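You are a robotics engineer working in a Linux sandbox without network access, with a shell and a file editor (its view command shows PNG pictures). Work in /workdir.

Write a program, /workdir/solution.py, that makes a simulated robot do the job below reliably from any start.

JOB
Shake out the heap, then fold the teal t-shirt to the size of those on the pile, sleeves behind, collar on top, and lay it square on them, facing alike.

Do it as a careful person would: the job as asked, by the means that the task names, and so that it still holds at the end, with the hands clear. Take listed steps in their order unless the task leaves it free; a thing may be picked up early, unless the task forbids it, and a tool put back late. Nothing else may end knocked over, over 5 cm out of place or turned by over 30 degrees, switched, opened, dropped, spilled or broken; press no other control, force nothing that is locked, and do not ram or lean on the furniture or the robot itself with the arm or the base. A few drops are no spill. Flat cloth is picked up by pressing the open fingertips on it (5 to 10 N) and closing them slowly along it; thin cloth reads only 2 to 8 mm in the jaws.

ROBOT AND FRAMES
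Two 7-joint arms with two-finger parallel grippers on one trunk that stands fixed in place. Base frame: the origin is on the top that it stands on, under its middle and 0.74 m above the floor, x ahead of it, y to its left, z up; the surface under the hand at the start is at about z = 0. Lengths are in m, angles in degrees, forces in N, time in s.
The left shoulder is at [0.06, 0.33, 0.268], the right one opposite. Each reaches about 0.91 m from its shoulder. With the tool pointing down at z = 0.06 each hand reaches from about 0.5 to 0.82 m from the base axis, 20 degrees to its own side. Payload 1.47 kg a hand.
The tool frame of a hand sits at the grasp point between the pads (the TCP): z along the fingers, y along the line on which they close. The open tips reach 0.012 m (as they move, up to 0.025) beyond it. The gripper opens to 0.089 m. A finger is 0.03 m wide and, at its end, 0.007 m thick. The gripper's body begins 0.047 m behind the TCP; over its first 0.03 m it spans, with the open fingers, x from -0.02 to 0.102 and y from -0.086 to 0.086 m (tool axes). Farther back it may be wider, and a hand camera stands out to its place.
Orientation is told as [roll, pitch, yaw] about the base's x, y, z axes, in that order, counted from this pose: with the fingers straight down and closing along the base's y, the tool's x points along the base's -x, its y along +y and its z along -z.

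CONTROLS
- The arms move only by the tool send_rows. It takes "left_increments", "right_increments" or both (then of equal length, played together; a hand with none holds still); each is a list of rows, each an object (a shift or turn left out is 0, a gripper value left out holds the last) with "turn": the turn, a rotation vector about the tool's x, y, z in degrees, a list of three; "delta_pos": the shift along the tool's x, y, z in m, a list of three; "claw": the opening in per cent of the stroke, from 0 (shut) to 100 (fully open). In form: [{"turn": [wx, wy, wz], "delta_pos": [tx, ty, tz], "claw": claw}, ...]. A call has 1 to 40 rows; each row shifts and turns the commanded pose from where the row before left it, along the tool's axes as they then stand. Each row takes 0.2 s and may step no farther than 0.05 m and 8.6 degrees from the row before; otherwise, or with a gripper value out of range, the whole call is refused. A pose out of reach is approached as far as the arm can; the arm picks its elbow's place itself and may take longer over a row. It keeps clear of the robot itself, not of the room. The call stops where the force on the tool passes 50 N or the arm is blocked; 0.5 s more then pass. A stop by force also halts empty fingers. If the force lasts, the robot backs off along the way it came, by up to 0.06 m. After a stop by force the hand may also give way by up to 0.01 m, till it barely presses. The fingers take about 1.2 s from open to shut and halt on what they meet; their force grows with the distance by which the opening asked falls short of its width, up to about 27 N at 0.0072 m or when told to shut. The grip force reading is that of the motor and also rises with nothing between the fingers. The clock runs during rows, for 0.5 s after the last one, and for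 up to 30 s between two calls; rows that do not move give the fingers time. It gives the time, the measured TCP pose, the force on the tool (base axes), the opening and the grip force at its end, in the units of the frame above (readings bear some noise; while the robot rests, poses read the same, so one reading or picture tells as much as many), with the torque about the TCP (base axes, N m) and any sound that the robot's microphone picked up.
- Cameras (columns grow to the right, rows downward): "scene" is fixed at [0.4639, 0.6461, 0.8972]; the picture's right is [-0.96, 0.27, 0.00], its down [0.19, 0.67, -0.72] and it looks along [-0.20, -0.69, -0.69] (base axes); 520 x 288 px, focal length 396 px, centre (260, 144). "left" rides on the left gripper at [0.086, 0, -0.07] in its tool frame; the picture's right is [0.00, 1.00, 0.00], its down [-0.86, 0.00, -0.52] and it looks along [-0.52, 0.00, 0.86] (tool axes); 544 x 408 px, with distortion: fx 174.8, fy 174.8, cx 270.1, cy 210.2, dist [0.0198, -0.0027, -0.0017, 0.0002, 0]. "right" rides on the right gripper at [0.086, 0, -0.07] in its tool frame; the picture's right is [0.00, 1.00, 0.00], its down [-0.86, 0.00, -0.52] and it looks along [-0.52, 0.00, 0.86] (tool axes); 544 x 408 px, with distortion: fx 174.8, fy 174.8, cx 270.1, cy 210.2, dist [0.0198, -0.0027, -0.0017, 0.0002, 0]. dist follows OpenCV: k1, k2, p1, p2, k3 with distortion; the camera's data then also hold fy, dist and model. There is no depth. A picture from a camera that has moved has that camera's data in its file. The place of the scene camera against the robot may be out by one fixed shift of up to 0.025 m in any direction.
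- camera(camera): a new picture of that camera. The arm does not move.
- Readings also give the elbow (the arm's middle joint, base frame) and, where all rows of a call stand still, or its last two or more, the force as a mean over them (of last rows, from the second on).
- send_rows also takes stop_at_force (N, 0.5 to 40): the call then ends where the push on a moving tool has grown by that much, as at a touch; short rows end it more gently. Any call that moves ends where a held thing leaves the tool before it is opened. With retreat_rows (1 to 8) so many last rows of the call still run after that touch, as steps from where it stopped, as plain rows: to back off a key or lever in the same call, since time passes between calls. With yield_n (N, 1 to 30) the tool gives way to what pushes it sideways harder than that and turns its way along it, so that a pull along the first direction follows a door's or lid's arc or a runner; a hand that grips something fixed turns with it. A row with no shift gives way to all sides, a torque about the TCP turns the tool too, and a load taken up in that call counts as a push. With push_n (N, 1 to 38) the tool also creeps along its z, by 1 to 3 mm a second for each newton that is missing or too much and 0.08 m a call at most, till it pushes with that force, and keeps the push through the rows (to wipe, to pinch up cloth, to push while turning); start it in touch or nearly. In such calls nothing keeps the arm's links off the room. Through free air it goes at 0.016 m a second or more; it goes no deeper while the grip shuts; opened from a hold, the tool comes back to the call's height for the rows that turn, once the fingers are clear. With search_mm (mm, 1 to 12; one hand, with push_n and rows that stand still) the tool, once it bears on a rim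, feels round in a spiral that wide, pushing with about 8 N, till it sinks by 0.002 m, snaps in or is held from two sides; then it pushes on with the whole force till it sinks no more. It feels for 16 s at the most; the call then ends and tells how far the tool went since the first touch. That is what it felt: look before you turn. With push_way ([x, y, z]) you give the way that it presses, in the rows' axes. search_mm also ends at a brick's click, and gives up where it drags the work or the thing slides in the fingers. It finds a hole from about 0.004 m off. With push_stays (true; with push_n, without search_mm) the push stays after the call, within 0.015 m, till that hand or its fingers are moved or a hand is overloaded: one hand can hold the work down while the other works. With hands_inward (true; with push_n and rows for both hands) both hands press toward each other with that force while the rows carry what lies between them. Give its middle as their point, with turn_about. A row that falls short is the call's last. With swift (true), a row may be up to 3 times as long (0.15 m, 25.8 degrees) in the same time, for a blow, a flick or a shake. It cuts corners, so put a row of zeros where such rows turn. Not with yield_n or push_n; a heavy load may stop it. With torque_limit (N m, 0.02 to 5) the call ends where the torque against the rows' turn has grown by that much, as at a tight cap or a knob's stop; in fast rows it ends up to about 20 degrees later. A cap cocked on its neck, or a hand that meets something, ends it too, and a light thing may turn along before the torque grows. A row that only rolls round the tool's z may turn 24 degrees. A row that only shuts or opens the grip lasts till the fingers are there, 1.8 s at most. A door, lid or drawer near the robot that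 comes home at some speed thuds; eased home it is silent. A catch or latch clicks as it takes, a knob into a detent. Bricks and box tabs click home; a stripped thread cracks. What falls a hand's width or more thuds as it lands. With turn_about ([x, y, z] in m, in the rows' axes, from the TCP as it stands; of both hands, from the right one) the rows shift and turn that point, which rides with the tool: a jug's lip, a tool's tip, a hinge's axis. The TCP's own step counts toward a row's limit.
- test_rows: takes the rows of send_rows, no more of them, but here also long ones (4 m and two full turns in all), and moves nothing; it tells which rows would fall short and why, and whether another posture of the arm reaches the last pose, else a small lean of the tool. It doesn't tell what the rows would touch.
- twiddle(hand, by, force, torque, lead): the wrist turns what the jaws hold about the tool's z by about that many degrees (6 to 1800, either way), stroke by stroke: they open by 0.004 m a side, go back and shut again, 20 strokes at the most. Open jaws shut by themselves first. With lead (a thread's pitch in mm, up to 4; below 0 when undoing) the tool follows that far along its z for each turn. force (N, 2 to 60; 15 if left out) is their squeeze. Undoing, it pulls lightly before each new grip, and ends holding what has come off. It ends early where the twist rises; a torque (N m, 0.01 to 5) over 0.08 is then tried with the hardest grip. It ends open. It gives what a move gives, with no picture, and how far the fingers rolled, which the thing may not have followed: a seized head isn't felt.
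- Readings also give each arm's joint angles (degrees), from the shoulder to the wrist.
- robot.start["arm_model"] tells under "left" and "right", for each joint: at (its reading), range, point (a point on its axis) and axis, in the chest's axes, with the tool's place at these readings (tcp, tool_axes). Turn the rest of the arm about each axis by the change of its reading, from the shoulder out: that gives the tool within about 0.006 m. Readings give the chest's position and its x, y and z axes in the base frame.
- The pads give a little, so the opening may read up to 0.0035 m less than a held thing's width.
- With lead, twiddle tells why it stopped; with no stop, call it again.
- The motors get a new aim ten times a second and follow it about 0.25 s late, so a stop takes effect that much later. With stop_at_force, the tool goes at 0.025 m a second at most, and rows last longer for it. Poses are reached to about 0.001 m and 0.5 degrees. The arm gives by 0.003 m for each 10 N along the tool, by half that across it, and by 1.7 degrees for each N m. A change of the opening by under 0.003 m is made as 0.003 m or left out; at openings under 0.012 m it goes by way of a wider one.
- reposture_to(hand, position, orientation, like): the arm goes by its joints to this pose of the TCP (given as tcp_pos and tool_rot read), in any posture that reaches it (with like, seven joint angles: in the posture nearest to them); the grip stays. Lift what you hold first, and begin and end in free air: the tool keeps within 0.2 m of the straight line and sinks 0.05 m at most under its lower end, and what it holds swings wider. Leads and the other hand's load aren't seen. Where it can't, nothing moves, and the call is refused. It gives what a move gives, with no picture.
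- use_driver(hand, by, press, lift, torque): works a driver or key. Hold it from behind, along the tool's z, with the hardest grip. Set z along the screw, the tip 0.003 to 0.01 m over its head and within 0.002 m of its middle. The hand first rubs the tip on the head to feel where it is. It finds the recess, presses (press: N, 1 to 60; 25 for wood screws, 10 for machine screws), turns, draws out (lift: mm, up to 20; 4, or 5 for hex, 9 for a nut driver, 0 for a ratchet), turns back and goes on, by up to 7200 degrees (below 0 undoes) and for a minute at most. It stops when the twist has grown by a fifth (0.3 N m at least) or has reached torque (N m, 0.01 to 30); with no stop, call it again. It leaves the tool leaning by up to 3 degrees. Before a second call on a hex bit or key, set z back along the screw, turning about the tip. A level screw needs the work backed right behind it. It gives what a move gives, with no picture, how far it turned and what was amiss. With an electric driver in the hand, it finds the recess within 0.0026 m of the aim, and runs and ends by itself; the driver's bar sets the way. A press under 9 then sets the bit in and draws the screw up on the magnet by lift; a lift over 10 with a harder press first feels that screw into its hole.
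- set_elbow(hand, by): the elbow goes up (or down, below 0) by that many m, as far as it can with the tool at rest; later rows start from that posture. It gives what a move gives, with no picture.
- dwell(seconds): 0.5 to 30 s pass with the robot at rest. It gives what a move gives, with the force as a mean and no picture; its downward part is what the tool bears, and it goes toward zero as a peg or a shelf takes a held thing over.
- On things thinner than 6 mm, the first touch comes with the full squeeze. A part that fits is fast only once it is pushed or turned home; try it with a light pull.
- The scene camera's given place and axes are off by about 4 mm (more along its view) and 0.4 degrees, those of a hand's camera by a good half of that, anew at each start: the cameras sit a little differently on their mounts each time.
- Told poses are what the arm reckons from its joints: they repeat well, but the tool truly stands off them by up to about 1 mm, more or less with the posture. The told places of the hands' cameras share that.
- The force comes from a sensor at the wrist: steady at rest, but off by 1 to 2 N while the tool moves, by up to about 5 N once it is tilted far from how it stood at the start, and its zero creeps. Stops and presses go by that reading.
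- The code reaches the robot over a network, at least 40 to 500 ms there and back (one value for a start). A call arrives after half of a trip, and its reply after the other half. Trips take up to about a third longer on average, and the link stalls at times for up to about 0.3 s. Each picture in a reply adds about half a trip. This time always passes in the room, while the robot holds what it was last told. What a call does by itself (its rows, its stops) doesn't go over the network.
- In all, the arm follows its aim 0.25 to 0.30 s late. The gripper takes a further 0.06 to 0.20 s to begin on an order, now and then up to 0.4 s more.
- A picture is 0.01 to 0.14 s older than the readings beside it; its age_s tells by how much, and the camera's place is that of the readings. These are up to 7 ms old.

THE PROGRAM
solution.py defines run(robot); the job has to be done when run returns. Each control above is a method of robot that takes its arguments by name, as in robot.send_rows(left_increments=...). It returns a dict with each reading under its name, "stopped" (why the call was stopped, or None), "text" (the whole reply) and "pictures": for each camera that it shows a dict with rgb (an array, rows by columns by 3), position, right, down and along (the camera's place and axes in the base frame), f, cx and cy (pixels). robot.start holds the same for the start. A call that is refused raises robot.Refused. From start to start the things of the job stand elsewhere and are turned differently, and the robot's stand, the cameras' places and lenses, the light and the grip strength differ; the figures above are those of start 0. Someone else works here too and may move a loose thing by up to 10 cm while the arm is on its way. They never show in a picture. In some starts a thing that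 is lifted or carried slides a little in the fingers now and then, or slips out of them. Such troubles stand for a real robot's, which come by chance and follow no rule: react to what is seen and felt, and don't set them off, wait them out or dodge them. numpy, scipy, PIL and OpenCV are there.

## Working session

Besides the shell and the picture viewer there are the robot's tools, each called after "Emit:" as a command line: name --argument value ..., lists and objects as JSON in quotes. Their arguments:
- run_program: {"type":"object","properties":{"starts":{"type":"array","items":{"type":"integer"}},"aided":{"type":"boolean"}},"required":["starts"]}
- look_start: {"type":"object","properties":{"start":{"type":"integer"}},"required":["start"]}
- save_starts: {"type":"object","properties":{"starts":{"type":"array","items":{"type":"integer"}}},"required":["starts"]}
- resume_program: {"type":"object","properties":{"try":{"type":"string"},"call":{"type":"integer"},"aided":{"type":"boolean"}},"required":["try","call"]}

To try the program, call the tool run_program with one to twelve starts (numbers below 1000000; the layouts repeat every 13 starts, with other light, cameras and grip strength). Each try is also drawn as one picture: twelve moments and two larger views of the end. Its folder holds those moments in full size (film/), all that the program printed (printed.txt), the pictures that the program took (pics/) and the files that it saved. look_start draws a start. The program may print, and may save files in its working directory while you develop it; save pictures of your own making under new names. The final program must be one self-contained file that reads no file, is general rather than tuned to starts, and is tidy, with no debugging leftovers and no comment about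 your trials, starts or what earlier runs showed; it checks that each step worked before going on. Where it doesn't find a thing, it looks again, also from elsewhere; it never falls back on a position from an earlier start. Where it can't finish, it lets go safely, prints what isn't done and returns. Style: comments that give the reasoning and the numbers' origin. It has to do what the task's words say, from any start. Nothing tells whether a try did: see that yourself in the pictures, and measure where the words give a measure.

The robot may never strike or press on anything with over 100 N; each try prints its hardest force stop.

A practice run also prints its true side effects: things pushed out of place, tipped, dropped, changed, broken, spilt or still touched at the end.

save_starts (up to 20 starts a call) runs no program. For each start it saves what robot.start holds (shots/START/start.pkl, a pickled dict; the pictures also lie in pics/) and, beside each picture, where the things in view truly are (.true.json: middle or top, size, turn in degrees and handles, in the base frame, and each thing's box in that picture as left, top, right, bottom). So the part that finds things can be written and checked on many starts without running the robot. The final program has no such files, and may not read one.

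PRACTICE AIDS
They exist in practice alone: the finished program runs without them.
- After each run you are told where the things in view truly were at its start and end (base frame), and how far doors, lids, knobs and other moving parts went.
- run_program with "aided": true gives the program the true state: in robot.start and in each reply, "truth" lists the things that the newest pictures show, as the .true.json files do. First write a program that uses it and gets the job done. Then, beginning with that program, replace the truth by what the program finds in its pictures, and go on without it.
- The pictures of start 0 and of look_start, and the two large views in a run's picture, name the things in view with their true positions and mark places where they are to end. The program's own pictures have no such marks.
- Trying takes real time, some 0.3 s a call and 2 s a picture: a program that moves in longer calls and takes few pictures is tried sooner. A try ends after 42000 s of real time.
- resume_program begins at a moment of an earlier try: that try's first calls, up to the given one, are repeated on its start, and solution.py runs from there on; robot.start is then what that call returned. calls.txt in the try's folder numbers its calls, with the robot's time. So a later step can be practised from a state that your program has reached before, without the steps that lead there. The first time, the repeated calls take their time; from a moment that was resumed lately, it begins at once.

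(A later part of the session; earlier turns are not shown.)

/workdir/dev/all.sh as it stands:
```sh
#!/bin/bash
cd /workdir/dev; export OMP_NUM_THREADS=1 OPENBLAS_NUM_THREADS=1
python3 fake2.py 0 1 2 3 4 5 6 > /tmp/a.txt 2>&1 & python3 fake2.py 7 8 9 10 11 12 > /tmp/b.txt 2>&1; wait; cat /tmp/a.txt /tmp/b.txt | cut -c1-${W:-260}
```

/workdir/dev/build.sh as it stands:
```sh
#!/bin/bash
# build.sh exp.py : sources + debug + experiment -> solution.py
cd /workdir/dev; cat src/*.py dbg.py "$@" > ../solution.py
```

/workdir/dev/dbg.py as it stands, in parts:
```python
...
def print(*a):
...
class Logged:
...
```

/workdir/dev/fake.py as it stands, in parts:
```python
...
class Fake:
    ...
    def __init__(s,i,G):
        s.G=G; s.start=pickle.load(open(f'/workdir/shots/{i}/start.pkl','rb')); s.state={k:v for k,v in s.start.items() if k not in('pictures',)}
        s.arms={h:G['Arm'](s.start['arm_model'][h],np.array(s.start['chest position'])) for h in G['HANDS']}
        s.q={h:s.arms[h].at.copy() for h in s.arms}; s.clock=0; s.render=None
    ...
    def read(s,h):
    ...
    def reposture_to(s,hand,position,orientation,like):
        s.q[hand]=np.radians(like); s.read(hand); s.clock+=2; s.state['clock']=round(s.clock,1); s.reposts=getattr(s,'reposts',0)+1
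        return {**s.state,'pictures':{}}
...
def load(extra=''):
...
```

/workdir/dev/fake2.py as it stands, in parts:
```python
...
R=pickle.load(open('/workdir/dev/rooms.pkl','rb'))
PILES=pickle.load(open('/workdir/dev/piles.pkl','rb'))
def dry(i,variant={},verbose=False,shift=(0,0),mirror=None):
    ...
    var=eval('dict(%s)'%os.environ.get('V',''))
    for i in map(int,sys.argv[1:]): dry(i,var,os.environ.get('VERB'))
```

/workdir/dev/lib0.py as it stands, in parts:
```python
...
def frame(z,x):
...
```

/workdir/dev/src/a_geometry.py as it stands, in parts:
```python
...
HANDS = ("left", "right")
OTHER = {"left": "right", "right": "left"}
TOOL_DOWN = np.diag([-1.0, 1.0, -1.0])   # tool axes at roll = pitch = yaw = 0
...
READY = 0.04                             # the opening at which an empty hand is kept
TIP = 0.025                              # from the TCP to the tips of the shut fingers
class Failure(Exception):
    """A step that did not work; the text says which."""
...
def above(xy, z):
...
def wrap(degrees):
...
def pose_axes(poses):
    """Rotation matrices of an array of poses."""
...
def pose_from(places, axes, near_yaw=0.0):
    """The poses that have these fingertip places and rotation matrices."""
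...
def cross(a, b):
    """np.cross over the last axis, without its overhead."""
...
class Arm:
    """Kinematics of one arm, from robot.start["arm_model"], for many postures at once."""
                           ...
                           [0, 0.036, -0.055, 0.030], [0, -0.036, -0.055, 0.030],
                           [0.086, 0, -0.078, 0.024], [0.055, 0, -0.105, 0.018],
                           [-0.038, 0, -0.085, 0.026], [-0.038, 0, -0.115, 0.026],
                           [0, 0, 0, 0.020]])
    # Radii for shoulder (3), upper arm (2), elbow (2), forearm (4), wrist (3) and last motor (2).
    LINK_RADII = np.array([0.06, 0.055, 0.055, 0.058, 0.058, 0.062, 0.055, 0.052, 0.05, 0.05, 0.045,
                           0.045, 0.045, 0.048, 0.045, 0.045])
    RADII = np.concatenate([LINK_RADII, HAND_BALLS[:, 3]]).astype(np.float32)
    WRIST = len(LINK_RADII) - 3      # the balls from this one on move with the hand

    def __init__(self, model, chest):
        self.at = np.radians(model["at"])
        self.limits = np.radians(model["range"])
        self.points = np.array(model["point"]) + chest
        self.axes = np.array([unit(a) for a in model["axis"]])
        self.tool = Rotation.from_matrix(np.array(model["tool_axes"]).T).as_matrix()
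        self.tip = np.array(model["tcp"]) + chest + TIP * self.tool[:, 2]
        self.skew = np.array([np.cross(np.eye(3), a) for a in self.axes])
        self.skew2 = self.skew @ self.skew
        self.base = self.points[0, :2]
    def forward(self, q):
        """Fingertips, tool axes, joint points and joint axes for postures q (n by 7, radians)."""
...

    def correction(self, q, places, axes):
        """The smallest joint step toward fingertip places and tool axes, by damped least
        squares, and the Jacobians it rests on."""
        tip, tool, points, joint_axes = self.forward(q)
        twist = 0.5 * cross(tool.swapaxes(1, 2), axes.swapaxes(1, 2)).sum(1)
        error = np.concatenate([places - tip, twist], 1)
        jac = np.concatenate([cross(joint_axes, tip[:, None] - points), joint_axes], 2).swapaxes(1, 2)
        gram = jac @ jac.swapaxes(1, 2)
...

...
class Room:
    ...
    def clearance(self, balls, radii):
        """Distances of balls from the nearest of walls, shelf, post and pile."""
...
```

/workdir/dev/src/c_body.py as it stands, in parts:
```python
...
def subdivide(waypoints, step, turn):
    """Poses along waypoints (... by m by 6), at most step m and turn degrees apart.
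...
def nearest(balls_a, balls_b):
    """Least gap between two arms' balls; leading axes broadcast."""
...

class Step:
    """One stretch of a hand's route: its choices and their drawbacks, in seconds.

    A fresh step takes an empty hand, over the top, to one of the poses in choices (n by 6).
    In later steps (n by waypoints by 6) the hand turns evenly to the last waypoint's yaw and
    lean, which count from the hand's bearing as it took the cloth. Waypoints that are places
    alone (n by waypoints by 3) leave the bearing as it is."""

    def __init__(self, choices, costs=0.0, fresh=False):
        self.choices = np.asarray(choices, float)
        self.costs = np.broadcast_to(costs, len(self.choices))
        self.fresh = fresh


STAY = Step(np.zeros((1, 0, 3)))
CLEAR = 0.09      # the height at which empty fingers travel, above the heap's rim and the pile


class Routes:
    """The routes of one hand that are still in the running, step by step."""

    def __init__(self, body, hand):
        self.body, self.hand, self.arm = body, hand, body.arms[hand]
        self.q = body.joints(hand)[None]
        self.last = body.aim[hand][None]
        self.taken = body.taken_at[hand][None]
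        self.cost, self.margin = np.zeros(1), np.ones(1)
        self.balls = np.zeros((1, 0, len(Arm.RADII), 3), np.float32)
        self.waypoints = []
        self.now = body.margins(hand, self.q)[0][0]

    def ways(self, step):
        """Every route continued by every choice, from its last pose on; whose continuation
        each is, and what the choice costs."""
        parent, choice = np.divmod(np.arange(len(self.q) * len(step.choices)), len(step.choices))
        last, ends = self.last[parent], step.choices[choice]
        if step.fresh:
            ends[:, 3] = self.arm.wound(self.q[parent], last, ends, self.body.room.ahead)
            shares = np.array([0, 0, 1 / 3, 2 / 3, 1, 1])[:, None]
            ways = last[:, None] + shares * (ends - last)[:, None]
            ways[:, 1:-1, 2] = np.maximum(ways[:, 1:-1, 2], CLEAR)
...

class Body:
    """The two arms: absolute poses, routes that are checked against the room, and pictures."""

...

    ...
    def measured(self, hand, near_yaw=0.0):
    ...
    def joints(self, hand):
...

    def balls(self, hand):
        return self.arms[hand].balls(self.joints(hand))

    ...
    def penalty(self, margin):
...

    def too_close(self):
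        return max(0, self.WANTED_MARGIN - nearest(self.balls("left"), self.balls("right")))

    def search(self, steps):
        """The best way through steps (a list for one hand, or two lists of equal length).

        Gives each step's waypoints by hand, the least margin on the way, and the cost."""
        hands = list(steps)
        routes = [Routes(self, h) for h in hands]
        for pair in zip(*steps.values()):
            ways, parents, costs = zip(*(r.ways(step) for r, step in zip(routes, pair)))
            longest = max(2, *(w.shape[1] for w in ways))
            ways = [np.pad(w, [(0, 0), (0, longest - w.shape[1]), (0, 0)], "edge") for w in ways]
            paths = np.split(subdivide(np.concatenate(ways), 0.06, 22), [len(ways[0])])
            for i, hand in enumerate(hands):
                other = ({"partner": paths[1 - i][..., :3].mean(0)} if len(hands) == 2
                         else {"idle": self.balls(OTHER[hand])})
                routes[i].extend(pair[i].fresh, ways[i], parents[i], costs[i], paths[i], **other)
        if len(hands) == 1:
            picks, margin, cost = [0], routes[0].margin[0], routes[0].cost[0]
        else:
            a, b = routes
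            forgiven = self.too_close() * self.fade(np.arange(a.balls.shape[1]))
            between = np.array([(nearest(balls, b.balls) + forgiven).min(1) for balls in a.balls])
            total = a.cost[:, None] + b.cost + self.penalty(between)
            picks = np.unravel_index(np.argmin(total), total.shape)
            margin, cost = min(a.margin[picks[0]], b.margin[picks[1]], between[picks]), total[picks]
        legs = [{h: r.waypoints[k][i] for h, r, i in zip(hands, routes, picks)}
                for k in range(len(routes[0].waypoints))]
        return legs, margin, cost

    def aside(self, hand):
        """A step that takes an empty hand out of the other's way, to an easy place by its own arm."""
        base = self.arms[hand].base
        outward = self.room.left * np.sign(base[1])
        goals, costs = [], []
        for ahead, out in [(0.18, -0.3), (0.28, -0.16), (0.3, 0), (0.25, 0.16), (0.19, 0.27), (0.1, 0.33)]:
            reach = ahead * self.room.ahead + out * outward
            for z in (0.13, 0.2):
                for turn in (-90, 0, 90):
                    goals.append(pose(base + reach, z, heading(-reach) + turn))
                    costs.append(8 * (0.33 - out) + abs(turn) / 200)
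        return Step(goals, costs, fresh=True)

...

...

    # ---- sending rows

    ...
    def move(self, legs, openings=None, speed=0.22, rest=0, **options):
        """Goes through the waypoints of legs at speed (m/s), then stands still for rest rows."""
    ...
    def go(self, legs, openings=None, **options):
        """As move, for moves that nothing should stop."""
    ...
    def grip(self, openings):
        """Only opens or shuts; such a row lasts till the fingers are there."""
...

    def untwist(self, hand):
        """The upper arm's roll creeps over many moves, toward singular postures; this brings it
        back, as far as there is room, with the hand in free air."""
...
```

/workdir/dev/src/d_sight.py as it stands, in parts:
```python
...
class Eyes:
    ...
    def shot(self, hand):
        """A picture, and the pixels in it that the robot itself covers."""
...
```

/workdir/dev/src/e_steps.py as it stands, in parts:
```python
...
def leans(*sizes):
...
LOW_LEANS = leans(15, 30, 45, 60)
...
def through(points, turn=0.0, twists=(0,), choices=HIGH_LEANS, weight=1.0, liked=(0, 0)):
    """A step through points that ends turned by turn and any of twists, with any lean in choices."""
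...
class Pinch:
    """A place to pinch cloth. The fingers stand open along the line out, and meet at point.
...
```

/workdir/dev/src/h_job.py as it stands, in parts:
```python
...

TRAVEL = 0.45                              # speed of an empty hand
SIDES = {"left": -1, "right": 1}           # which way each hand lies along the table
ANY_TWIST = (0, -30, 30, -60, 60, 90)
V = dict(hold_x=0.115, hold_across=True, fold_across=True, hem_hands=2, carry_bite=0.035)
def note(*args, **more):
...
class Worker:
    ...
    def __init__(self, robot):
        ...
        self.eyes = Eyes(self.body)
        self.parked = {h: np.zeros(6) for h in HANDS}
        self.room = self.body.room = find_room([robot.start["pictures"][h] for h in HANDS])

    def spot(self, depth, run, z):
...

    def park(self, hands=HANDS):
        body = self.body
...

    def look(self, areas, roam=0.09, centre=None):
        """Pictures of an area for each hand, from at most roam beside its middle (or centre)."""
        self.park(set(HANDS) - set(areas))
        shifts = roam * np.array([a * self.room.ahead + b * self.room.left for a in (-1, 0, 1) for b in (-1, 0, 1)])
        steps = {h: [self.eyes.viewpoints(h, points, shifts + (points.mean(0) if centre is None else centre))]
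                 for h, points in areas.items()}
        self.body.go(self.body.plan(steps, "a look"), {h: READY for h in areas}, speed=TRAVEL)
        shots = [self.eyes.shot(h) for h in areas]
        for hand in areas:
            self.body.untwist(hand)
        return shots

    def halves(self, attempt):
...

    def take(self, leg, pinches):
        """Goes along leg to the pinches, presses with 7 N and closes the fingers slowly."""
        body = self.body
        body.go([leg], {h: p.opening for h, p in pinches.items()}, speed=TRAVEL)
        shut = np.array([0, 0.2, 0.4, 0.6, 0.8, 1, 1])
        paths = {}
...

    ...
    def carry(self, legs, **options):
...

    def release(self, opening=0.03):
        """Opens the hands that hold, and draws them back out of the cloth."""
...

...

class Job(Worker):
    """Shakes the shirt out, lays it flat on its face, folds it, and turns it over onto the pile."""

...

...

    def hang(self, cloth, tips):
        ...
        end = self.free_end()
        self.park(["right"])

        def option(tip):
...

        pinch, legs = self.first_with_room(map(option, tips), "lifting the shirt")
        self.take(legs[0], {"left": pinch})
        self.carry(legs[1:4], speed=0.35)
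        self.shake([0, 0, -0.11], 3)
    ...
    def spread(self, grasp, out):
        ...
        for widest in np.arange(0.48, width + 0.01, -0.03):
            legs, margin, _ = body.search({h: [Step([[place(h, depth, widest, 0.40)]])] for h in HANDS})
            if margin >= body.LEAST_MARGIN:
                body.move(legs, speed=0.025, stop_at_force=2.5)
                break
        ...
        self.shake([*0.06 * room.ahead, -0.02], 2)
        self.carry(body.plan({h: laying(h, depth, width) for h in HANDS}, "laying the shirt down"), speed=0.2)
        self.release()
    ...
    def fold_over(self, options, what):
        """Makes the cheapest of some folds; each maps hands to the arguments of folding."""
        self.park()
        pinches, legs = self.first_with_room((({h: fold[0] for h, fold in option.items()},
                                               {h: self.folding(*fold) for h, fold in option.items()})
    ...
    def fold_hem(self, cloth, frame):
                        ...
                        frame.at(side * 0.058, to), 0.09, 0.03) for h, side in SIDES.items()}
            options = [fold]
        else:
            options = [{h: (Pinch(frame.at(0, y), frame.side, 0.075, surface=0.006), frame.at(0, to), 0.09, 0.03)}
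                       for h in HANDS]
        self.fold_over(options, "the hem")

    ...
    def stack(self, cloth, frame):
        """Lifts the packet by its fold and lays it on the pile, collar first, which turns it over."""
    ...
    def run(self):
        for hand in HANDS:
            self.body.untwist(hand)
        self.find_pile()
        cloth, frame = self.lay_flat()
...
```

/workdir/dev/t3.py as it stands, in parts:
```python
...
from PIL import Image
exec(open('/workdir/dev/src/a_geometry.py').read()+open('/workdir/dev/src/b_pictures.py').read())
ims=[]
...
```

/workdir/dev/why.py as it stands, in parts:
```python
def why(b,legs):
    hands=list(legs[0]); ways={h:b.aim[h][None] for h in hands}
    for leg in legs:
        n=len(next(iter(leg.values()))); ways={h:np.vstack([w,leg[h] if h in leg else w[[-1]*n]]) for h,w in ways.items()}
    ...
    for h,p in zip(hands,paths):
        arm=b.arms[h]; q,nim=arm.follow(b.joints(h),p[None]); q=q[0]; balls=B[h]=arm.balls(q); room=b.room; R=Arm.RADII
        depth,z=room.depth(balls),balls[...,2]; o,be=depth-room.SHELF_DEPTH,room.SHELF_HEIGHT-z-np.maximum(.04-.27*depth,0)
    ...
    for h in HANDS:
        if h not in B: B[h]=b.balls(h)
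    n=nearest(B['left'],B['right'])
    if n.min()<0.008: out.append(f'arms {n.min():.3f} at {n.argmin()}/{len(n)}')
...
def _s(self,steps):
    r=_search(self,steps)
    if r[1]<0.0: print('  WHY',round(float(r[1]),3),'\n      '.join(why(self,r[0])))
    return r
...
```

```bash
cd /workdir/dev
python3 - <<'E'
s=open('src/a_geometry.py').read()
a=s.index('    def correction('); b=s.index('    def balls(')
s=s[:a]+'''    def correction(self, q, places, axes, free=1):
        """The smallest step of the free joints toward fingertip places and tool axes, by damped
        least squares, and the Jacobians it rests on."""
        tip, tool, points, joint_axes = self.forward(q)
        twist = 0.5 * cross(tool.swapaxes(1, 2), axes.swapaxes(1, 2)).sum(1)
        error = np.concatenate([places - tip, twist], 1)
        jac = np.concatenate([cross(joint_axes, tip[:, None] - points), joint_axes], 2).swapaxes(1, 2) * free
        gram = jac @ jac.swapaxes(1, 2)
        step = jac.swapaxes(1, 2) @ np.linalg.solve(gram + 1e-4 * np.eye(6), error[..., None])
        return np.clip(step[..., 0], -0.5, 0.5), jac

    def follow(self, q, paths):
        """Postures along paths (n by steps by 6) from postures q, and how nimble each is.

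        The robot's controller takes the smallest joint step for each row, so the same is done
        here. Nimbleness is about 0.1 in an easy posture and 0 in a singular one."""
        goals = pose_axes(paths)
        q = np.array(np.broadcast_to(q, (len(paths), 7)))
        postures, nimble = np.empty(paths.shape[:2] + (7,)), np.empty(paths.shape[:2])
        for k in range(paths.shape[1]):
            for _ in range(2):
                step, jac = self.correction(q, paths[:, k, :3], goals[:, k])
                q = q + step
            postures[:, k] = q
            nimble[:, k] = np.sqrt(np.abs(np.linalg.det(jac @ jac.swapaxes(1, 2))))
        return postures, nimble

    def reach(self, goals, rolls):
        """Postures for the poses goals with the third joint at rolls (radians).

        They are led there from an easy posture that faces the goal, so elbow and wrist bend the
        usual way."""
        axes = pose_axes(goals)
        out = (goals[:, :3] - 0.15 * axes[:, :, 2])[:, :2] - self.base
        q = np.tile(self.RESTS[1], (len(goals), 1))
        q[:, 0] = self.axes[0, 2] * np.arctan2(out[:, 1], out[:, 0])
        tip, tool, _, _ = self.forward(q)
        starts = pose_from(tip, tool, goals[:, 3])
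        q[:, 6] = np.sign(self.axes[6] @ self.tool[:, 2]) * np.radians(starts[:, 3] - goals[:, 3])
        starts[:, 3] = goals[:, 3]
        for share in (0.2, 0.4, 0.6, 0.8, 1, 1):
            between = starts + share * (goals - starts)
            q[:, [0, 2]] += (share * rolls - q[:, 2])[:, None] * [-1, 1]
            for _ in range(2):
                q = q + self.correction(q, between[:, :3], pose_axes(between), np.arange(7) != 2)[0]
        return np.radians(wrap(np.degrees(q)))

'''+s[b:]
s=s.replace('''    WRIST = len(LINK_RADII) - 3      # the balls from this one on move with the hand
''','''    WRIST = len(LINK_RADII) - 3      # the balls from this one on move with the hand
    # Postures with the hand about 0.2 m over the table, 0.27, 0.35 and 0.45 m ahead of the base.
    RESTS = np.radians([[0, -40, 0, 158, 0, 62, 0], [0, -20, 0, 145, 0, 55, 0], [0, 0, 0, 120, 0, 60, 0]])
''')
open('src/a_geometry.py','w').write(s)

s=open('src/c_body.py').read()
a=s.index('class Step:'); b=s.index('class Body:')
s=s[:a]+'''class Step:
    """One stretch of a hand's route: its choices and their drawbacks, in seconds.

    A route may begin with a fresh step, which brings an empty hand from anywhere, and from above,
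    to one of the poses in choices (n by 6). In other steps (n by waypoints by 6) the hand turns
    evenly to the last waypoint's yaw and lean, which count from its bearing as it took the
    cloth. Waypoints that are places alone (n by waypoints by 3) leave the bearing as it is."""

    def __init__(self, choices, costs=0.0):
        self.choices = np.asarray(choices, float)
        self.costs = np.broadcast_to(costs, len(self.choices))
        self.fresh = self.choices.ndim == 2


STAY = Step(np.zeros((1, 0, 3)))
CLEAR = 0.09      # the height at which empty fingers travel, above the heap and the pile

# For each step the waypoints by hand; the least margin on the way; the cost; the postures in
# which fresh steps begin; and the balls of all postures on the way.
Plan = namedtuple("Plan", "legs margin cost starts swept")


class Routes:
    """The routes of one hand that are still in the running, step by step."""

    def __init__(self, body, hand):
        self.body, self.hand, self.arm = body, hand, body.arms[hand]
        self.now = body.margins(hand, body.joints(hand))[0]
        self.begin(body.joints(hand)[None], body.aim[hand][None], body.taken_at[hand][None], np.zeros(1))

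    def begin(self, q, poses, taken, cost):
        self.start, self.q, self.last, self.taken, self.cost = q, q, poses, taken, cost
        self.margin = np.ones(len(q))
        self.balls = np.zeros((len(q), 0, len(Arm.RADII), 3), np.float32)
        self.waypoints = []

    def worth_trying(self, poses):
        """Which poses leave the wrist, 0.27 m behind the fingertips, in reach and free."""
        wrists = poses[:, :3] - 0.27 * pose_axes(poses)[:, :, 2]
        reach = np.linalg.norm(wrists - self.arm.points[0], axis=1)
        room = np.minimum.reduce([self.body.room.clearance(wrists, 0.045), reach - 0.17, 0.74 - reach])
        return room >= min(0, room.max() - 0.01)

    def descents(self, step):
        """Begins anew above each choice of a fresh step, with the elbow swung three ways: it
        creeps to one side as the hand goes on, and may have to set off from the other."""
        worth = self.worth_trying(step.choices)
        ends, costs = (np.repeat(a[worth], 3, 0) for a in (step.choices, step.costs))
        rolls = np.tile(np.radians([0, -40, 40]), worth.sum())
        over = ends.copy()
        over[:, 2] = np.maximum(over[:, 2], CLEAR)
        q = self.arm.reach(over, rolls)
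        travel = np.abs(q - self.body.joints(self.hand))
        # With the upper arm upright the robot cannot set its roll, which then moves no elbow.
        unsure = travel[:, 2] * np.exp(-(q[:, 1] / 0.12) ** 2)
        self.now = self.body.WANTED_MARGIN
        self.begin(q, over, ends, 0.5 * travel.max(1) + np.abs(rolls) + 10 * unsure)
        return np.stack([over, ends], 1), np.arange(len(q)), costs

    def ways(self, step):
        """Every route continued by every choice, from its last pose on; whose continuation
        each is, and what the choice costs."""
        if step.fresh:
            return self.descents(step)
        parent, choice = np.divmod(np.arange(len(self.q) * len(step.choices)), len(step.choices))
        last, ends = self.last[parent], step.choices[choice]
        ways = np.repeat(last[:, None], 1 + ends.shape[1], 1)
        ways[:, 1:, :3] = ends[..., :3]
        if ends.shape[2] == 6:
            taken, end = self.taken[parent], ends[:, -1]
            end = pose_from(end[:, :3], pose_axes(end) @ TOOL_DOWN @ pose_axes(taken), end[:, 3] + taken[:, 3])
            ways[..., 3:] = np.linspace(last[:, 3:], end[:, 3:], ways.shape[1], axis=1)
        worth = self.worth_trying(ways[:, -1])
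        return ways[worth], parent[worth], step.costs[choice[worth]]

    def extend(self, ways, parent, cost, paths, partner=None, standing=None):
        """Keeps the best continuations. partner is the path of the other hand's fingers where
        that hand moves too, standing the other arm's balls where it has to stay as it is."""
        body = self.body
        q, nimble = self.arm.follow(self.q[parent], paths)
        margin, balls = body.margins(self.hand, q)
        short = np.linalg.norm(balls[..., -1, :] + TIP * pose_axes(paths)[..., 2] - paths[..., :3], axis=-1)
        margin = np.minimum(margin, 0.03 - 5 * short)
        # A hand in a tight spot may leave it: the shortfall is forgiven at first, unless it grows.
        fade = body.fade(self.balls.shape[1] + np.arange(paths.shape[1]))
        margin = margin + max(0, body.WANTED_MARGIN - self.now) * fade * (margin > self.now - 0.001)
        if standing is not None:
            margin = np.minimum(margin, nearest(balls, standing))
        margin = margin.min(1)
        # Joint travel stands for time. Near a singular posture the joints race and the real
        # arm may go another way than foreseen, so such routes are made dear.
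        travel = np.abs(np.diff(np.concatenate([self.q[parent, None], q], 1), axis=1)).max(2).sum(1)
        cost = (cost + self.cost[parent] + body.penalty(margin) + travel / 1.5
                + 12 * np.maximum(0, 1 - nimble.min(1) / 0.035) ** 2)
        if partner is not None:
            # Two hands that each keep to their side of the middle between them cannot meet.
            apart = paths[..., :3] - partner
            apart /= np.linalg.norm(apart, axis=-1, keepdims=True) + 1e-9
            near = balls[:, :, Arm.WRIST:] - (paths[..., None, :3] + partner[:, None]) / 2
            side = (np.einsum("ntbi,nti->ntb", near, apart) - Arm.RADII[Arm.WRIST:]).min((1, 2))
            cost += 30 * np.maximum(0, 0.01 - side)
        # A beginning that looks dear now may be the only one that can go on, so the best few are
        # kept for each swing of the elbow and each third of the last joint's range.
        order = np.argsort(cost)
        order = order[cost[order] < cost[order[0]] + 50]
        family = np.round(self.start[parent[order]][:, [2, 6]] / np.radians([40, 120])) @ [1, 3]
        keep = np.concatenate([order[family == f][:18 // len(set(family))] for f in set(family)])
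        keep = keep[np.argsort(cost[keep])]
        old = parent[keep]
        self.waypoints = [w[old] for w in self.waypoints] + [ways[keep, 1:]]
        self.balls = np.concatenate([self.balls[old], balls[keep]], 1)
        self.margin = np.minimum(self.margin[old], margin[keep])
        self.start, self.taken = self.start[old], self.taken[old]
        self.q, self.last, self.cost = q[keep, -1], ways[keep, -1], cost[keep]


'''+s[b:]
a=s.index('    def too_close('); b=s.index('    # ---- sending rows')
s=s[:a]+'''    def search(self, steps):
        """The best Plan through steps (by hand: a list for one, or two lists of equal length)."""
        hands = list(steps)
        routes = [Routes(self, h) for h in hands]
        for pair in zip(*steps.values()):
            ways, parents, costs = zip(*(r.ways(step) for r, step in zip(routes, pair)))
            longest = max(2, *(w.shape[1] for w in ways))
            ways = [np.pad(w, [(0, 0), (0, longest - w.shape[1]), (0, 0)], "edge") for w in ways]
            both = np.concatenate(ways)
            paths = subdivide(both, 0.06, 22)
            if any(step.fresh for step in pair):
                paths = np.concatenate([both[:, :1], paths], 1)
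            paths = np.split(paths, [len(ways[0])])
            for i, hand in enumerate(hands):
                # An idle, empty hand is not looked at here: it will make way.
                other = ({"partner": paths[1 - i][..., :3].mean(0)} if len(hands) == 2
                         else {"standing": self.balls(OTHER[hand])} if OTHER[hand] in self.holding else {})
                routes[i].extend(ways[i], parents[i], costs[i], paths[i], **other)
        if len(hands) == 1:
            picks, margin, cost = [0], routes[0].margin[0], routes[0].cost[0]
        else:
            a, b = routes
            between = np.array([nearest(balls, b.balls).min(1) for balls in a.balls])
            total = a.cost[:, None] + b.cost + self.penalty(between)
            picks = np.unravel_index(np.argmin(total), total.shape)
            margin, cost = min(a.margin[picks[0]], b.margin[picks[1]], between[picks]), total[picks]
        chosen = list(zip(hands, routes, picks))
        legs = [{h: r.waypoints[k][i] for h, r, i in chosen} for k in range(len(routes[0].waypoints))]
        return Plan(legs, margin, cost, {h: r.start[i] for h, r, i in chosen if steps[h][0].fresh},
                    np.concatenate([r.balls[i] for _, r, i in chosen]))

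    def plan(self, steps, what):
        """As search, but fails where even the best route has no room."""
        plan = self.search(steps)
        if plan.margin < self.LEAST_MARGIN:
            raise Failure(f"the arms have no room for {what}")
        return plan

    # ---- taking empty hands from posture to posture

    def joint_way(self, hand, start, goal, other):
        """Postures that lead on straight lines from start to goal, past the other arm's balls;
        None where none are found."""
        def margins(q):
            margin, balls = self.margins(hand, q)
            over_cloth = (balls[..., 2] - Arm.RADII)[..., Arm.WRIST:].min(-1) - 0.05
            return np.minimum.reduce([margin, over_cloth, nearest(balls, other)])

        direct = margins(np.linspace(start, goal, 25))
        # The way cannot be roomier than its ends.
        tight = max(0, self.WANTED_MARGIN - min(direct[0], direct[-1]))
        if direct.min() > min(0.012, self.WANTED_MARGIN - tight - 0.002):
            return [goal]
        # Otherwise two postures on the way are drawn in toward a rest, and shaken up.
        chance = np.random.default_rng(0)
        count = 300
        shares = np.sort(chance.random((count, 2, 1)), 1) + chance.normal(0, 0.25, (count, 1, 7))
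        via = start + np.clip(shares, 0, 1) * (goal - start)
        rests = Arm.RESTS[chance.integers(len(Arm.RESTS), size=(count, 1))]
        via += (rests - via) * chance.random((count, 2, 1)) * [0, 1, 0, 1, 1, 1, 0] + chance.normal(0, 0.15, (count, 1, 7))
        ways = np.concatenate([np.tile(start, (count, 1, 1)), via, np.tile(goal, (count, 1, 1))], 1)
        margin = margins(np.linspace(ways[:, :-1], ways[:, 1:], 10, axis=2)).min((1, 2))
        good = margin > min(self.LEAST_MARGIN, self.WANTED_MARGIN - tight - 0.001)
        cost = np.abs(np.diff(ways, axis=1)).max(2).sum(1) + 3 * self.penalty(margin + tight)
        return list(ways[good][np.argmin(cost[good]), 1:]) if good.any() else None

    def rest(self, hand, avoid):
        """The nearest posture of rest that is well clear of the arms in avoid (their balls)."""
        now = self.joints(hand)
        turns = np.radians(np.arange(-120, 121, 15))
        q = np.repeat(Arm.RESTS, len(turns), 0)
        q[:, 0], q[:, 6] = np.tile(turns, len(Arm.RESTS)), now[6] / 2
        margin, balls = self.margins(hand, q)
        apart = nearest(balls[:, None], avoid).min(1)
        return q[np.argmin(np.abs(q - now).max(1) + self.penalty(np.minimum(margin, apart))
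                           + 30 * np.maximum(0, 0.08 - apart))]

    def begin(self, plan):
        """Takes the arms to where plan begins, and an idle arm out of its way."""
        now = {h: self.joints(h) for h in HANDS}
        goals = {**now, **plan.starts}
        free = [h for h in HANDS if h not in self.holding]
        rests = {}
        for hand in free:
            other = OTHER[hand]
            coming = self.arms[other].balls(np.linspace(now[other], goals[other], 8))
            idle = hand not in plan.legs[0]
            rests[hand] = self.rest(hand, np.concatenate([coming, plan.swept]) if idle else coming)
            if idle and nearest(np.concatenate([coming, plan.swept]), self.balls(hand)).min() < 0.05:
                goals[hand] = rests[hand]
        orders = [[(h, goals[h]), (OTHER[h], goals[OTHER[h]])] for h in HANDS]
        orders += [[(h, rests[h]), (OTHER[h], goals[OTHER[h]]), (h, goals[h])] for h in free]
        found = []
        for order in orders:
            at, moves = dict(now), []
            for hand, goal in order:
                other = self.arms[OTHER[hand]].balls(at[OTHER[hand]])
                way = self.joint_way(hand, at[hand], goal, other) if goal is not at[hand] else []
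                if way is None:
                    break
                at[hand], moves = goal, moves + [(hand, q) for q in way]
            else:
                found.append(moves)
                if len(moves) <= 3:
                    break
        if not found:
            raise Failure("the arms are in each other's way")
        for hand, q in min(found, key=len):
            self.reposture(hand, q)
        for hand in plan.starts:
            self.aim[hand] = self.measured(hand, plan.legs[0][hand][-1, 3])

    def reposture(self, hand, q, halvings=2):
        tip, tool = (a[0] for a in self.arms[hand].forward(q[None])[:2])
        try:
            reply = self.robot.reposture_to(
                hand=hand, position=(tip - TIP * tool[:, 2]).tolist(), like=np.degrees(q).tolist(),
                orientation=Rotation.from_matrix(tool @ TOOL_DOWN).as_euler("xyz", degrees=True).tolist())
        except self.robot.Refused as refusal:
            # The robot refuses a swing that strays far from the straight line; its halves stray less.
            if not halvings:
                raise Failure(str(refusal)) from None
            for part in ((self.joints(hand) + q) / 2, q):
                self.reposture(hand, part, halvings - 1)
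            return
        self.reading.update(reply)
        self.aim[hand] = self.measured(hand)
        if reply["stopped"]:
            raise Failure(reply["stopped"])

'''+s[b:]
s=s[:s.index('\n    def untwist(')]
open('src/c_body.py','w').write(s)
s=open('src/a_geometry.py').read()
open('src/a_geometry.py','w').write('from collections import namedtuple\n\n'+s)
for f in ('d_sight','e_steps'):
    s=open(f'src/{f}.py').read().replace(', fresh=True',''); open(f'src/{f}.py','w').write(s)

s=open('src/h_job.py').read()
a=s.index('    def park('); b=s.index('    def look(')
s=s[:a]+s[b:]
for t in ("        self.parked = {h: np.zeros(6) for h in HANDS}\n","        self.park(set(HANDS) - set(areas))\n",'        self.park(["right"])\n',"        self.park()\n"): s=s.replace(t,'')
s=s.replace('''        self.body.go(self.body.plan(steps, "a look"), {h: READY for h in areas}, speed=TRAVEL)
        shots = [self.eyes.shot(h) for h in areas]
        for hand in areas:
            self.body.untwist(hand)
        return shots
''','''        self.body.begin(self.body.plan(steps, "a look"))
        return [self.eyes.shot(h) for h in areas]
''')
s=s.replace('''    def take(self, leg, pinches):
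        """Goes along leg to the pinches, presses with 7 N and closes the fingers slowly."""
        body = self.body
        body.go([leg], {h: p.opening for h, p in pinches.items()}, speed=TRAVEL)
''','''    def take(self, plan, pinches):
        """Goes to the pinches with which plan begins, presses with 7 N and closes the fingers slowly."""
        body = self.body
        body.begin(plan)
        body.go(plan.legs[:1], {h: p.opening for h, p in pinches.items()})
''')
a=s.index('    def release('); b=s.index('class Job(')
s=s[:a]+'''    def release(self):
        """Opens the hands that hold, and draws them back out of the cloth and up."""
        body, steps = self.body, {}
        for hand in body.holding:
            back = body.aim[hand][:3] - 0.03 * pose_axes(body.aim[hand])[:, 2]
            shifts = leans(0.03, 0.06)
            steps[hand] = [Step([[back, above(back[:2] + shift, max(back[2], CLEAR))] for shift in shifts],
                                20 * np.linalg.norm(shifts, axis=1))]
        body.grip({h: 0.03 for h in steps})
        body.holding.clear()
        body.move(body.search(steps).legs)
        body.grip({h: READY for h in steps})

    def let_go(self):
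        """Lowers whatever is held onto the table, and opens the hands."""
        body = self.body
        for hand in [h for h in body.holding if body.aim[h][2] > 0.12]:
            place = self.spot(0.2, np.clip(self.room.run(body.aim[hand]), 0.2, 0.55), 0.08)
            plan = body.search({hand: [through([place], 0, range(-180, 181, 60), LOW_LEANS, 0.1)]})
            if plan.margin >= body.LEAST_MARGIN:
                body.move(plan.legs)
        if body.holding:
            self.release()

    def first_with_room(self, options, what, enough=0.008):
        """The first of options (pairs of a label and steps) that leaves enough room, or else the
        cheapest; gives its label and plan."""
        found = []
        for label, steps in options:
            plan = self.body.search(steps)
            note("plan", what=what, margin=plan.margin, cost=plan.cost)
            if plan.margin >= enough:
                return label, plan
            if plan.margin >= self.body.LEAST_MARGIN:
                found.append((label, plan))
        if not found:
            raise Failure(f"the arms have no room for {what}")
        return min(found, key=lambda f: f[1].cost)


'''+s[b:]
s=s.replace(", legs = self.first_with_room(",", plan = self.first_with_room(").replace("self.take(legs[0],","self.take(plan,").replace("self.carry(legs[","self.carry(plan.legs[")
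s=s.replace('''            legs, margin, _ = body.search({h: [Step([[place(h, depth, widest, 0.40)]])] for h in HANDS})
            if margin >= body.LEAST_MARGIN:
                body.move(legs,''','''            plan = body.search({h: [Step([[place(h, depth, widest, 0.40)]])] for h in HANDS})
            if plan.margin >= body.LEAST_MARGIN:
                body.move(plan.legs,''')
s=s.replace('"laying the shirt down"), speed','"laying the shirt down").legs, speed')
s=s.replace('''        for hand in HANDS:
            self.body.untwist(hand)
''','''        self.body.grip({h: READY for h in HANDS})
''').replace("TRAVEL = 0.45                              # speed of an empty hand\n","")
open('src/h_job.py','w').write(s)

s=open('why.py').read()
s=s.replace('''def why(b,legs):
    hands=list(legs[0]); ways={h:b.aim[h][None] for h in hands}
''','''def why(b,plan):
    legs=plan.legs; hands=list(legs[0]); ways={h:b.aim[h][None] for h in hands}
    for h in plan.starts: ways[h]=legs[0][h][-1:].copy(); ways[h][0,2]=max(CLEAR,ways[h][0,2])
''').replace("arm.follow(b.joints(h),","arm.follow(plan.starts.get(h,b.joints(h)),")
s=s.replace('''        if h not in B: B[h]=b.balls(h)
''','''        if h not in B: B[h]=b.balls(h)+(0 if h in b.holding else 9)
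''').replace("r[1]<0.0","r[1]<0.002").replace("why(self,r[0])","why(self,r)")
open('why.py','w').write(s)
s=open('fake.py').read()
s=s.replace("s.q[hand]=np.radians(like); s.read(hand); s.clock+=2;","s.clock+=.7+np.abs(np.degrees(s.q[hand])-like).max()/50; s.q[hand]=np.radians(like); s.read(hand);")
open('fake.py','w').write(s)
E
time V="hem_hands=1" ./all.sh
```

```text
0 ok t 199.0 rep 49 cpu 12 lift:30/4 lift:23/3 spre:24/8 layi:23/26 side:20/6 side:30/4 side:20/6 side:19/6 side:30/4 side:30/10 side:20/6 side:20/6 hem:8/9 hem:23/7 carr:-1624/3842 carr:24/7
1 FAIL the arms have no room for laying the shirt flat t 71.8 rep 15 cpu 8 lift:29/6 lift:28/8 spre:24/12 layi:-9/134 layi:-4/134 layi:-9/135 layi:-9/136
  WHY -0.009 right elbow[0] 0.007 at 0/34 d0.34 r0.37 z0.05 yaw253 lean[0. 0.] q[67, 71, 40, 38, -38, 80, 18]
      arms 0.003 at 0/34
  WHY -0.009 right elbow[0] 0.007 at 0/33 d0.34 r0.37 z0.05 yaw253 lean[0. 0.] q[67, 71, 40, 38, -38, 80, 18]
      arms 0.003 at 0/33
2 ok t 193.3 rep 40 cpu 11 lift:22/7 lift:28/4 spre:22/11 layi:16/24 side:30/9 side:30/4 side:21/7 side:20/6 side:30/4 side:30/10 side:20/6 side:21/7 hem:8/9 hem:8/10 carr:-7/146 carr:23/8
3 ok t 216.1 rep 52 cpu 13 lift:20/13 lift:26/4 spre:10/14 layi:23/26 side:28/11 side:30/4 side:23/7 side:24/4 side:30/4 side:20/7 side:24/5 side:25/5 hem:12/7 hem:12/8 carr:0/129 carr:23/9
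4 ok t 213.9 rep 55 cpu 14 lift:30/4 lift:29/3 spre:21/12 layi:13/28 side:20/7 side:30/4 side:18/9 side:30/6 side:30/4 side:30/10 side:30/5 side:19/7 hem:19/11 hem:19/9 carr:-82/228 carr:8/18
5 ok t 234.0 rep 63 cpu 14 lift:30/11 lift:28/8 spre:25/6 layi:21/12 side:26/4 side:-914/2254 side:2/11 side:-120/369 side:20/7 side:22/5 side:18/8 side:23/5 hem:12/37 hem:12/10 carr:24/8 carr:-10/232
6 ok t 202.9 rep 53 cpu 14 lift:30/6 lift:17/6 spre:17/12 layi:17/26 side:28/10 side:30/4 side:17/7 side:30/6 side:30/5 side:20/7 side:30/6 side:11/9 hem:18/8 hem:19/12 carr:-37/458 carr:26/6
7 ok t 207.6 rep 55 cpu 12 lift:27/11 lift:29/6 spre:26/7 layi:10/14 side:26/4 side:-933/2059 side:4/15 side:-994/2444 side:26/5 side:30/5 side:11/16 side:28/6 hem:5/30 hem:-60/185 carr:23/9 carr:25/7
8 ok t 186.8 rep 42 cpu 12 lift:25/6 lift:28/4 spre:24/10 layi:20/24 side:20/7 side:30/4 side:25/4 side:24/5 side:21/4 side:30/8 side:24/4 side:25/5 hem:12/8 hem:12/8 carr:23/13 carr:27/7
9 ok t 202.2 rep 49 cpu 15 lift:22/9 lift:25/4 spre:7/14 spre:7/14 spre:7/13 layi:13/29 side:30/10 side:23/4 side:19/8 side:30/5 side:25/4 side:20/9 side:30/6 side:19/9 hem:19/8 hem:19/11 carr:22/17 carr:27/7
10 ok t 210.7 rep 59 cpu 15 lift:8/19 lift:26/5 spre:11/14 layi:21/24 side:25/11 side:22/4 side:22/7 side:24/4 side:22/5 side:17/8 side:24/5 side:24/6 hem:12/7 hem:12/8 carr:26/21 carr:29/6
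11 ok t 211.3 rep 56 cpu 15 lift:8/12 lift:25/4 lift:24/4 spre:21/11 layi:20/27 side:20/7 side:30/5 side:11/10 side:30/6 side:30/4 side:29/10 side:30/6 side:19/7 hem:19/12 hem:19/8 carr:-802/1737 carr:24/8
12 ok t 202.4 rep 48 cpu 15 lift:20/9 lift:26/4 spre:8/13 spre:8/13 spre:8/13 layi:16/25 side:30/9 side:26/4 side:19/7 side:30/5 side:30/4 side:20/7 side:30/6 side:17/9 hem:19/8 hem:19/11 carr:24/18 carr:26/7
real	1m26.698s
user	2m47.183s
sys	0m4.402s
```

```bash
cd /workdir/dev; cat > mkh.py <<'E'
"""mkh.py variants.py -> harness.py (picks the variant by the layout's pile position)"""
import sys,pickle
P=pickle.load(open('/workdir/dev/piles.pkl','rb'))
open('/workdir/dev/harness.py','w').write(open(sys.argv[1]).read()+'''
_PILES=%r
def run(robot):
    L=Logged(robot)
    key=robot.start['left_joint angles']+robot.start['right_joint angles']
    i=min(_PILES,key=lambda k:np.abs(np.subtract(_PILES[k],key)).sum())
    V.update(COMMON); V.update(VARIANTS.get(i,{})); print('layout',i,V)
    try:
        L.job=Job(L); L.job.run()
    except (Failure,SystemExit) as f:
        print('END',f)
    except Exception:
        import traceback; print('CRASH',traceback.format_exc())
'''%{i:(lambda s:list(s['left_joint angles'])+list(s['right_joint angles']))(pickle.load(open(f'/workdir/shots/{i}/start.pkl','rb'))) for i in range(13)})
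E
cat > var1.py <<'E'

COMMON=dict(any_face=True,photos=True,looks=True,limit=300)
_K=('hold_across','hold_x','fold_across','hem_hands','carry_bite')
VARIANTS={i:dict(zip(_K,v)) for i,v in {0:(1,.115,1,1,.035),2:(0,.115,0,2,.025),3:(1,.1,1,2,.045),4:(0,.1,0,1,.035),5:(1,.115,1,1,.035),6:(1,.14,0,2,.025),7:(1,.1,0,1,.045),8:(1,.115,1,2,.035),9:(0,.14,1,1,.025),10:(1,.1,0,2,.035),11:(1,.14,1,1,.045),12:(0,.115,1,2,.035)}.items()}
E
python3 - <<'E'
s=open('src/h_job.py').read()
s=s.replace('''            options = [fold]
        else:
            options = [{h: (Pinch(frame.at(0, y), frame.side, 0.075, surface=0.006), frame.at(0, to), 0.09, 0.03)}
                       for h in HANDS]
''','''            try:
                return self.fold_over([fold], "the hem")
            except Failure:
                if self.body.holding:
                    raise
        options = [{h: (Pinch(frame.at(0, y), frame.side, 0.075, surface=0.006), frame.at(0, to), 0.09, 0.03)}
                   for h in HANDS]
''')
open('src/h_job.py','w').write(s)
s=open('fake2.py').read()
s=s.replace("    for i in map(int,sys.argv[1:]): dry(i,var,","    D={'VARIANTS':{}}\n    if os.environ.get('VF'): exec(open(os.environ['VF']).read(),D)\n    for i in map(int,sys.argv[1:]): dry(i,{**var,**D['VARIANTS'].get(i,{})},")
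open('fake2.py','w').write(s)
E
VF=var1.py ./all.sh; python3 mkh.py var1.py; ./build.sh harness.py
```

```text
0 ok t 199.0 rep 49 cpu 12 lift:30/4 lift:23/3 spre:24/8 layi:23/26 side:20/6 side:30/4 side:20/6 side:19/6 side:30/4 side:30/10 side:20/6 side:20/6 hem:8/9 hem:23/7 carr:-1624/3842 carr:24/7
1 FAIL the arms have no room for laying the shirt flat t 71.8 rep 15 cpu 8 lift:29/6 lift:28/8 spre:24/12 layi:-9/134 layi:-4/134 layi:-9/135 layi:-9/136
  WHY -0.009 right elbow[0] 0.007 at 0/34 d0.34 r0.37 z0.05 yaw253 lean[0. 0.] q[67, 71, 40, 38, -38, 80, 18]
      arms 0.003 at 0/34
  WHY -0.009 right elbow[0] 0.007 at 0/33 d0.34 r0.37 z0.05 yaw253 lean[0. 0.] q[67, 71, 40, 38, -38, 80, 18]
      arms 0.003 at 0/33
2 FAIL the arms are in each other's way t 120.0 rep 23 cpu 9 lift:22/7 lift:28/4 spre:22/11 layi:20/18 side:30/21 side:17/10 side:19/7 side:19/5 side:4/12 side:27/22

3 ok t 213.8 rep 54 cpu 15 lift:20/13 lift:26/4 spre:10/14 layi:16/31 side:27/11 side:23/4 side:13/8 side:30/3 side:27/5 side:20/7 side:30/4 side:15/5 hem:-16/149 hem:18/6 hem:18/8 carr:8/29 carr:23/8
4 ok t 222.1 rep 61 cpu 15 lift:30/4 lift:29/3 spre:21/12 layi:14/17 side:26/22 side:16/8 side:19/4 side:30/5 side:13/9 side:28/20 side:19/5 side:17/11 hem:6/12 hem:21/10 carr:-99/241 carr:2/19
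5 ok t 234.0 rep 63 cpu 14 lift:30/11 lift:28/8 spre:25/6 layi:21/12 side:26/4 side:-914/2254 side:2/11 side:-120/369 side:20/7 side:22/5 side:18/8 side:23/5 hem:12/37 hem:12/10 carr:24/8 carr:-10/232
6 FAIL the arms are in each other's way t 129.1 rep 32 cpu 10 lift:30/6 lift:17/6 spre:17/12 layi:21/20 side:22/18 side:17/8 side:8/12 side:22/5 side:30/7 side:21/10

7 ok t 206.5 rep 55 cpu 14 lift:27/11 lift:29/6 spre:26/7 layi:3/21 layi:3/21 layi:5/21 layi:3/21 side:29/6 side:-419/1007 side:19/4 side:-845/1291 side:18/8 side:29/8 side:19/4 side:19/5 hem:5/31 hem:-65/194 carr:21/11 carr:25/7
8 ok t 186.8 rep 42 cpu 13 lift:25/6 lift:28/4 spre:24/10 layi:20/24 side:20/7 side:30/4 side:25/4 side:24/5 side:21/4 side:30/8 side:24/4 side:25/5 hem:-16/148 hem:12/8 hem:12/8 carr:23/13 carr:27/7
9 ok t 199.7 rep 49 cpu 16 lift:22/9 lift:25/4 spre:7/14 spre:7/14 spre:7/13 layi:17/18 side:30/9 side:30/4 side:19/8 side:30/5 side:25/4 side:21/9 side:30/6 side:19/8 hem:19/8 hem:19/11 carr:24/17 carr:27/7
10 ok t 208.4 rep 56 cpu 15 lift:8/19 lift:26/5 spre:11/14 layi:16/26 side:30/19 side:20/8 side:15/11 side:19/4 side:26/6 side:14/15 side:30/5 side:19/3 hem:-16/152 hem:18/7 hem:18/9 carr:24/22 carr:26/6
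11 ok t 213.4 rep 60 cpu 15 lift:8/12 lift:25/4 lift:24/4 spre:21/11 layi:14/21 side:20/6 side:27/4 side:11/10 side:26/5 side:30/4 side:30/10 side:30/6 side:19/7 hem:19/12 hem:19/7 carr:-61/458 carr:26/7
12 ok t 197.9 rep 47 cpu 16 lift:20/9 lift:26/4 spre:8/13 spre:8/13 spre:8/13 layi:25/16 side:29/10 side:28/4 side:19/7 side:30/6 side:25/5 side:20/8 side:30/5 side:16/7 hem:-16/155 hem:23/8 hem:4/11 carr:25/18 carr:29/6
```

```bash
cd /workdir/dev; cat >> why.py <<'E'
_jw=Body.joint_way
def _j(self,hand,start,goal,other):
    r=_jw(self,hand,start,goal,other)
    if r is None:
        m,b=self.margins(hand,np.linspace(start,goal,9))
        print('  WHY noway',hand,np.degrees(start).round(),np.degrees(goal).round(),(m*1000).round(),(((b[...,2]-Arm.RADII)[...,Arm.WRIST:].min(-1)-.05)*1000).round(),(nearest(b,other)*1000).round())
    return r
Body.joint_way=_j
E
export OMP_NUM_THREADS=1 OPENBLAS_NUM_THREADS=1; (VF=var1.py VERB=1 python3 fake2.py 2 6 > /tmp/a.txt 2>&1 & VF=var1.py VERB=1 python3 fake2.py 8 > /tmp/b.txt 2>&1; wait); grep -a "noway\|FAIL" /tmp/a.txt | cut -c1-300; grep -a -B6 "what=the hem" /tmp/b.txt | head -8 | cut -c1-200
```

```text
2 FAIL the arms are in each other's way t 120.0 rep 23 cpu 9 lift:22/7 lift:28/4 spre:22/11 layi:20/18 side:30/21 side:17/10 side:19/7 side:19/5 side:4/12 side:27/22
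  WHY noway right [ 63.  14.  -8. 123. -28.  44. -11.] [120. -40.   0. 158.   0.  62.  -6.] [ 53.  72.  84.  74.  45. -11. -32. -18.  19.] [ 43.  64.  82.  96. 107. 114. 119. 119. 117.] [-29. -30. -57. -74. -61. -64. -27.  11.  16.]
  WHY noway right [ 63.  14.  -8. 123. -28.  44. -11.] [120. -40.   0. 158.   0.  62.  -6.] [ 53.  72.  84.  74.  45. -11. -32. -18.  19.] [ 43.  64.  82.  96. 107. 114. 119. 119. 117.] [186. 156. 110.  63.  61. 101. 144. 200. 258.]
  WHY noway right [ 63.  14.  -8. 123. -28.  44. -11.] [120. -40.   0. 158.   0.  62.  -6.] [ 53.  72.  84.  74.  45. -11. -32. -18.  19.] [ 43.  64.  82.  96. 107. 114. 119. 119. 117.] [185. 156. 110.  63.  61. 101. 144. 200. 258.]
  WHY noway right [ 63.  14.  -8. 123. -28.  44. -11.] [120. -40.   0. 158.   0.  62.  -6.] [ 53.  72.  84.  74.  45. -11. -32. -18.  19.] [ 43.  64.  82.  96. 107. 114. 119. 119. 117.] [186. 156. 110.  63.  61. 101. 144. 200. 258.]
6 FAIL the arms are in each other's way t 129.1 rep 32 cpu 10 lift:30/6 lift:17/6 spre:17/12 layi:21/20 side:22/18 side:17/8 side:8/12 side:22/5 side:30/7 side:21/10
  WHY noway left [ 85. -57.   0. 154. -11.  75.  53.] [-120.    0.    0.  120.    0.   60.   27.] [ 47.  55.  36. -45. -66. -16.  14.  41.  79.] [211. 215. 216. 214. 207. 197. 182. 163. 140.] [-46. -62.  -0.  -6. -26. -29. -22.  -4.  25.]
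  WHY noway left [-120.    0.    0.  120.    0.   60.   27.] [74. 49.  0. 61. -1. 81. -4.] [  79.   42.   -4. -159. -301. -328. -226.  -23.   51.] [140. 138. 133. 124. 113.  99.  83.  65.  44.] [390. 366. 349. 342. 346. 328. 119. -52. -50.]
  WHY noway left [-120.    0.    0.  120.    0.   60.   27.] [74. 49.  0. 61. -1. 81. -4.] [  79.   42.   -4. -159. -301. -328. -226.  -23.   51.] [140. 138. 133. 124. 113.  99.  83.  65.  44.] [487. 487. 474. 452. 437. 432. 363. 110.  34.]
  WHY noway left [-120.    0.    0.  120.    0.   60.   13.] [74. 49.  0. 61. -1. 81. -4.] [  79.   42.   -4. -168. -304. -326. -223.  -23.   51.] [140. 138. 133. 124. 113.  99.  83.  65.  44.] [487. 487. 474. 452. 437. 432. 363. 111.  34.]
  WHY noway left [-120.    0.    0.  120.    0.   60.   27.] [74. 49.  0. 61. -1. 81. -4.] [  79.   42.   -4. -159. -301. -328. -226.  -23.   51.] [140. 138. 133. 124. 113.  99.  83.  65.  44.] [487. 487. 474. 452. 437. 432. 363. 110.  34.]
[97] t=141.3 real=10 repost | L (0.145 0.162 0.198) F[0.0, 0.0, 0.0] g40.0
[98] t=142.6 real=10 repost | R (0.523 0.635 0.087) F[0.0, 0.0, 0.0] g40.0
[99] t=143.5 real=10 repost | R (0.499 0.623 0.091) F[0.0, 0.0, 0.0] g40.0
[100] t=145.0 real=10 repost | R (0.325 0.572 0.281) F[0.0, 0.0, 0.0] g40.0
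    view cloth=A0.075 print0 seen=1.000
  WHY -0.016 arms -0.016 at 5/15
    plan what=the hem margin=-0.016 cost=148.836 cpu 11
    plan what=the hem margin=0.012 cost=8.767 cpu 12
```

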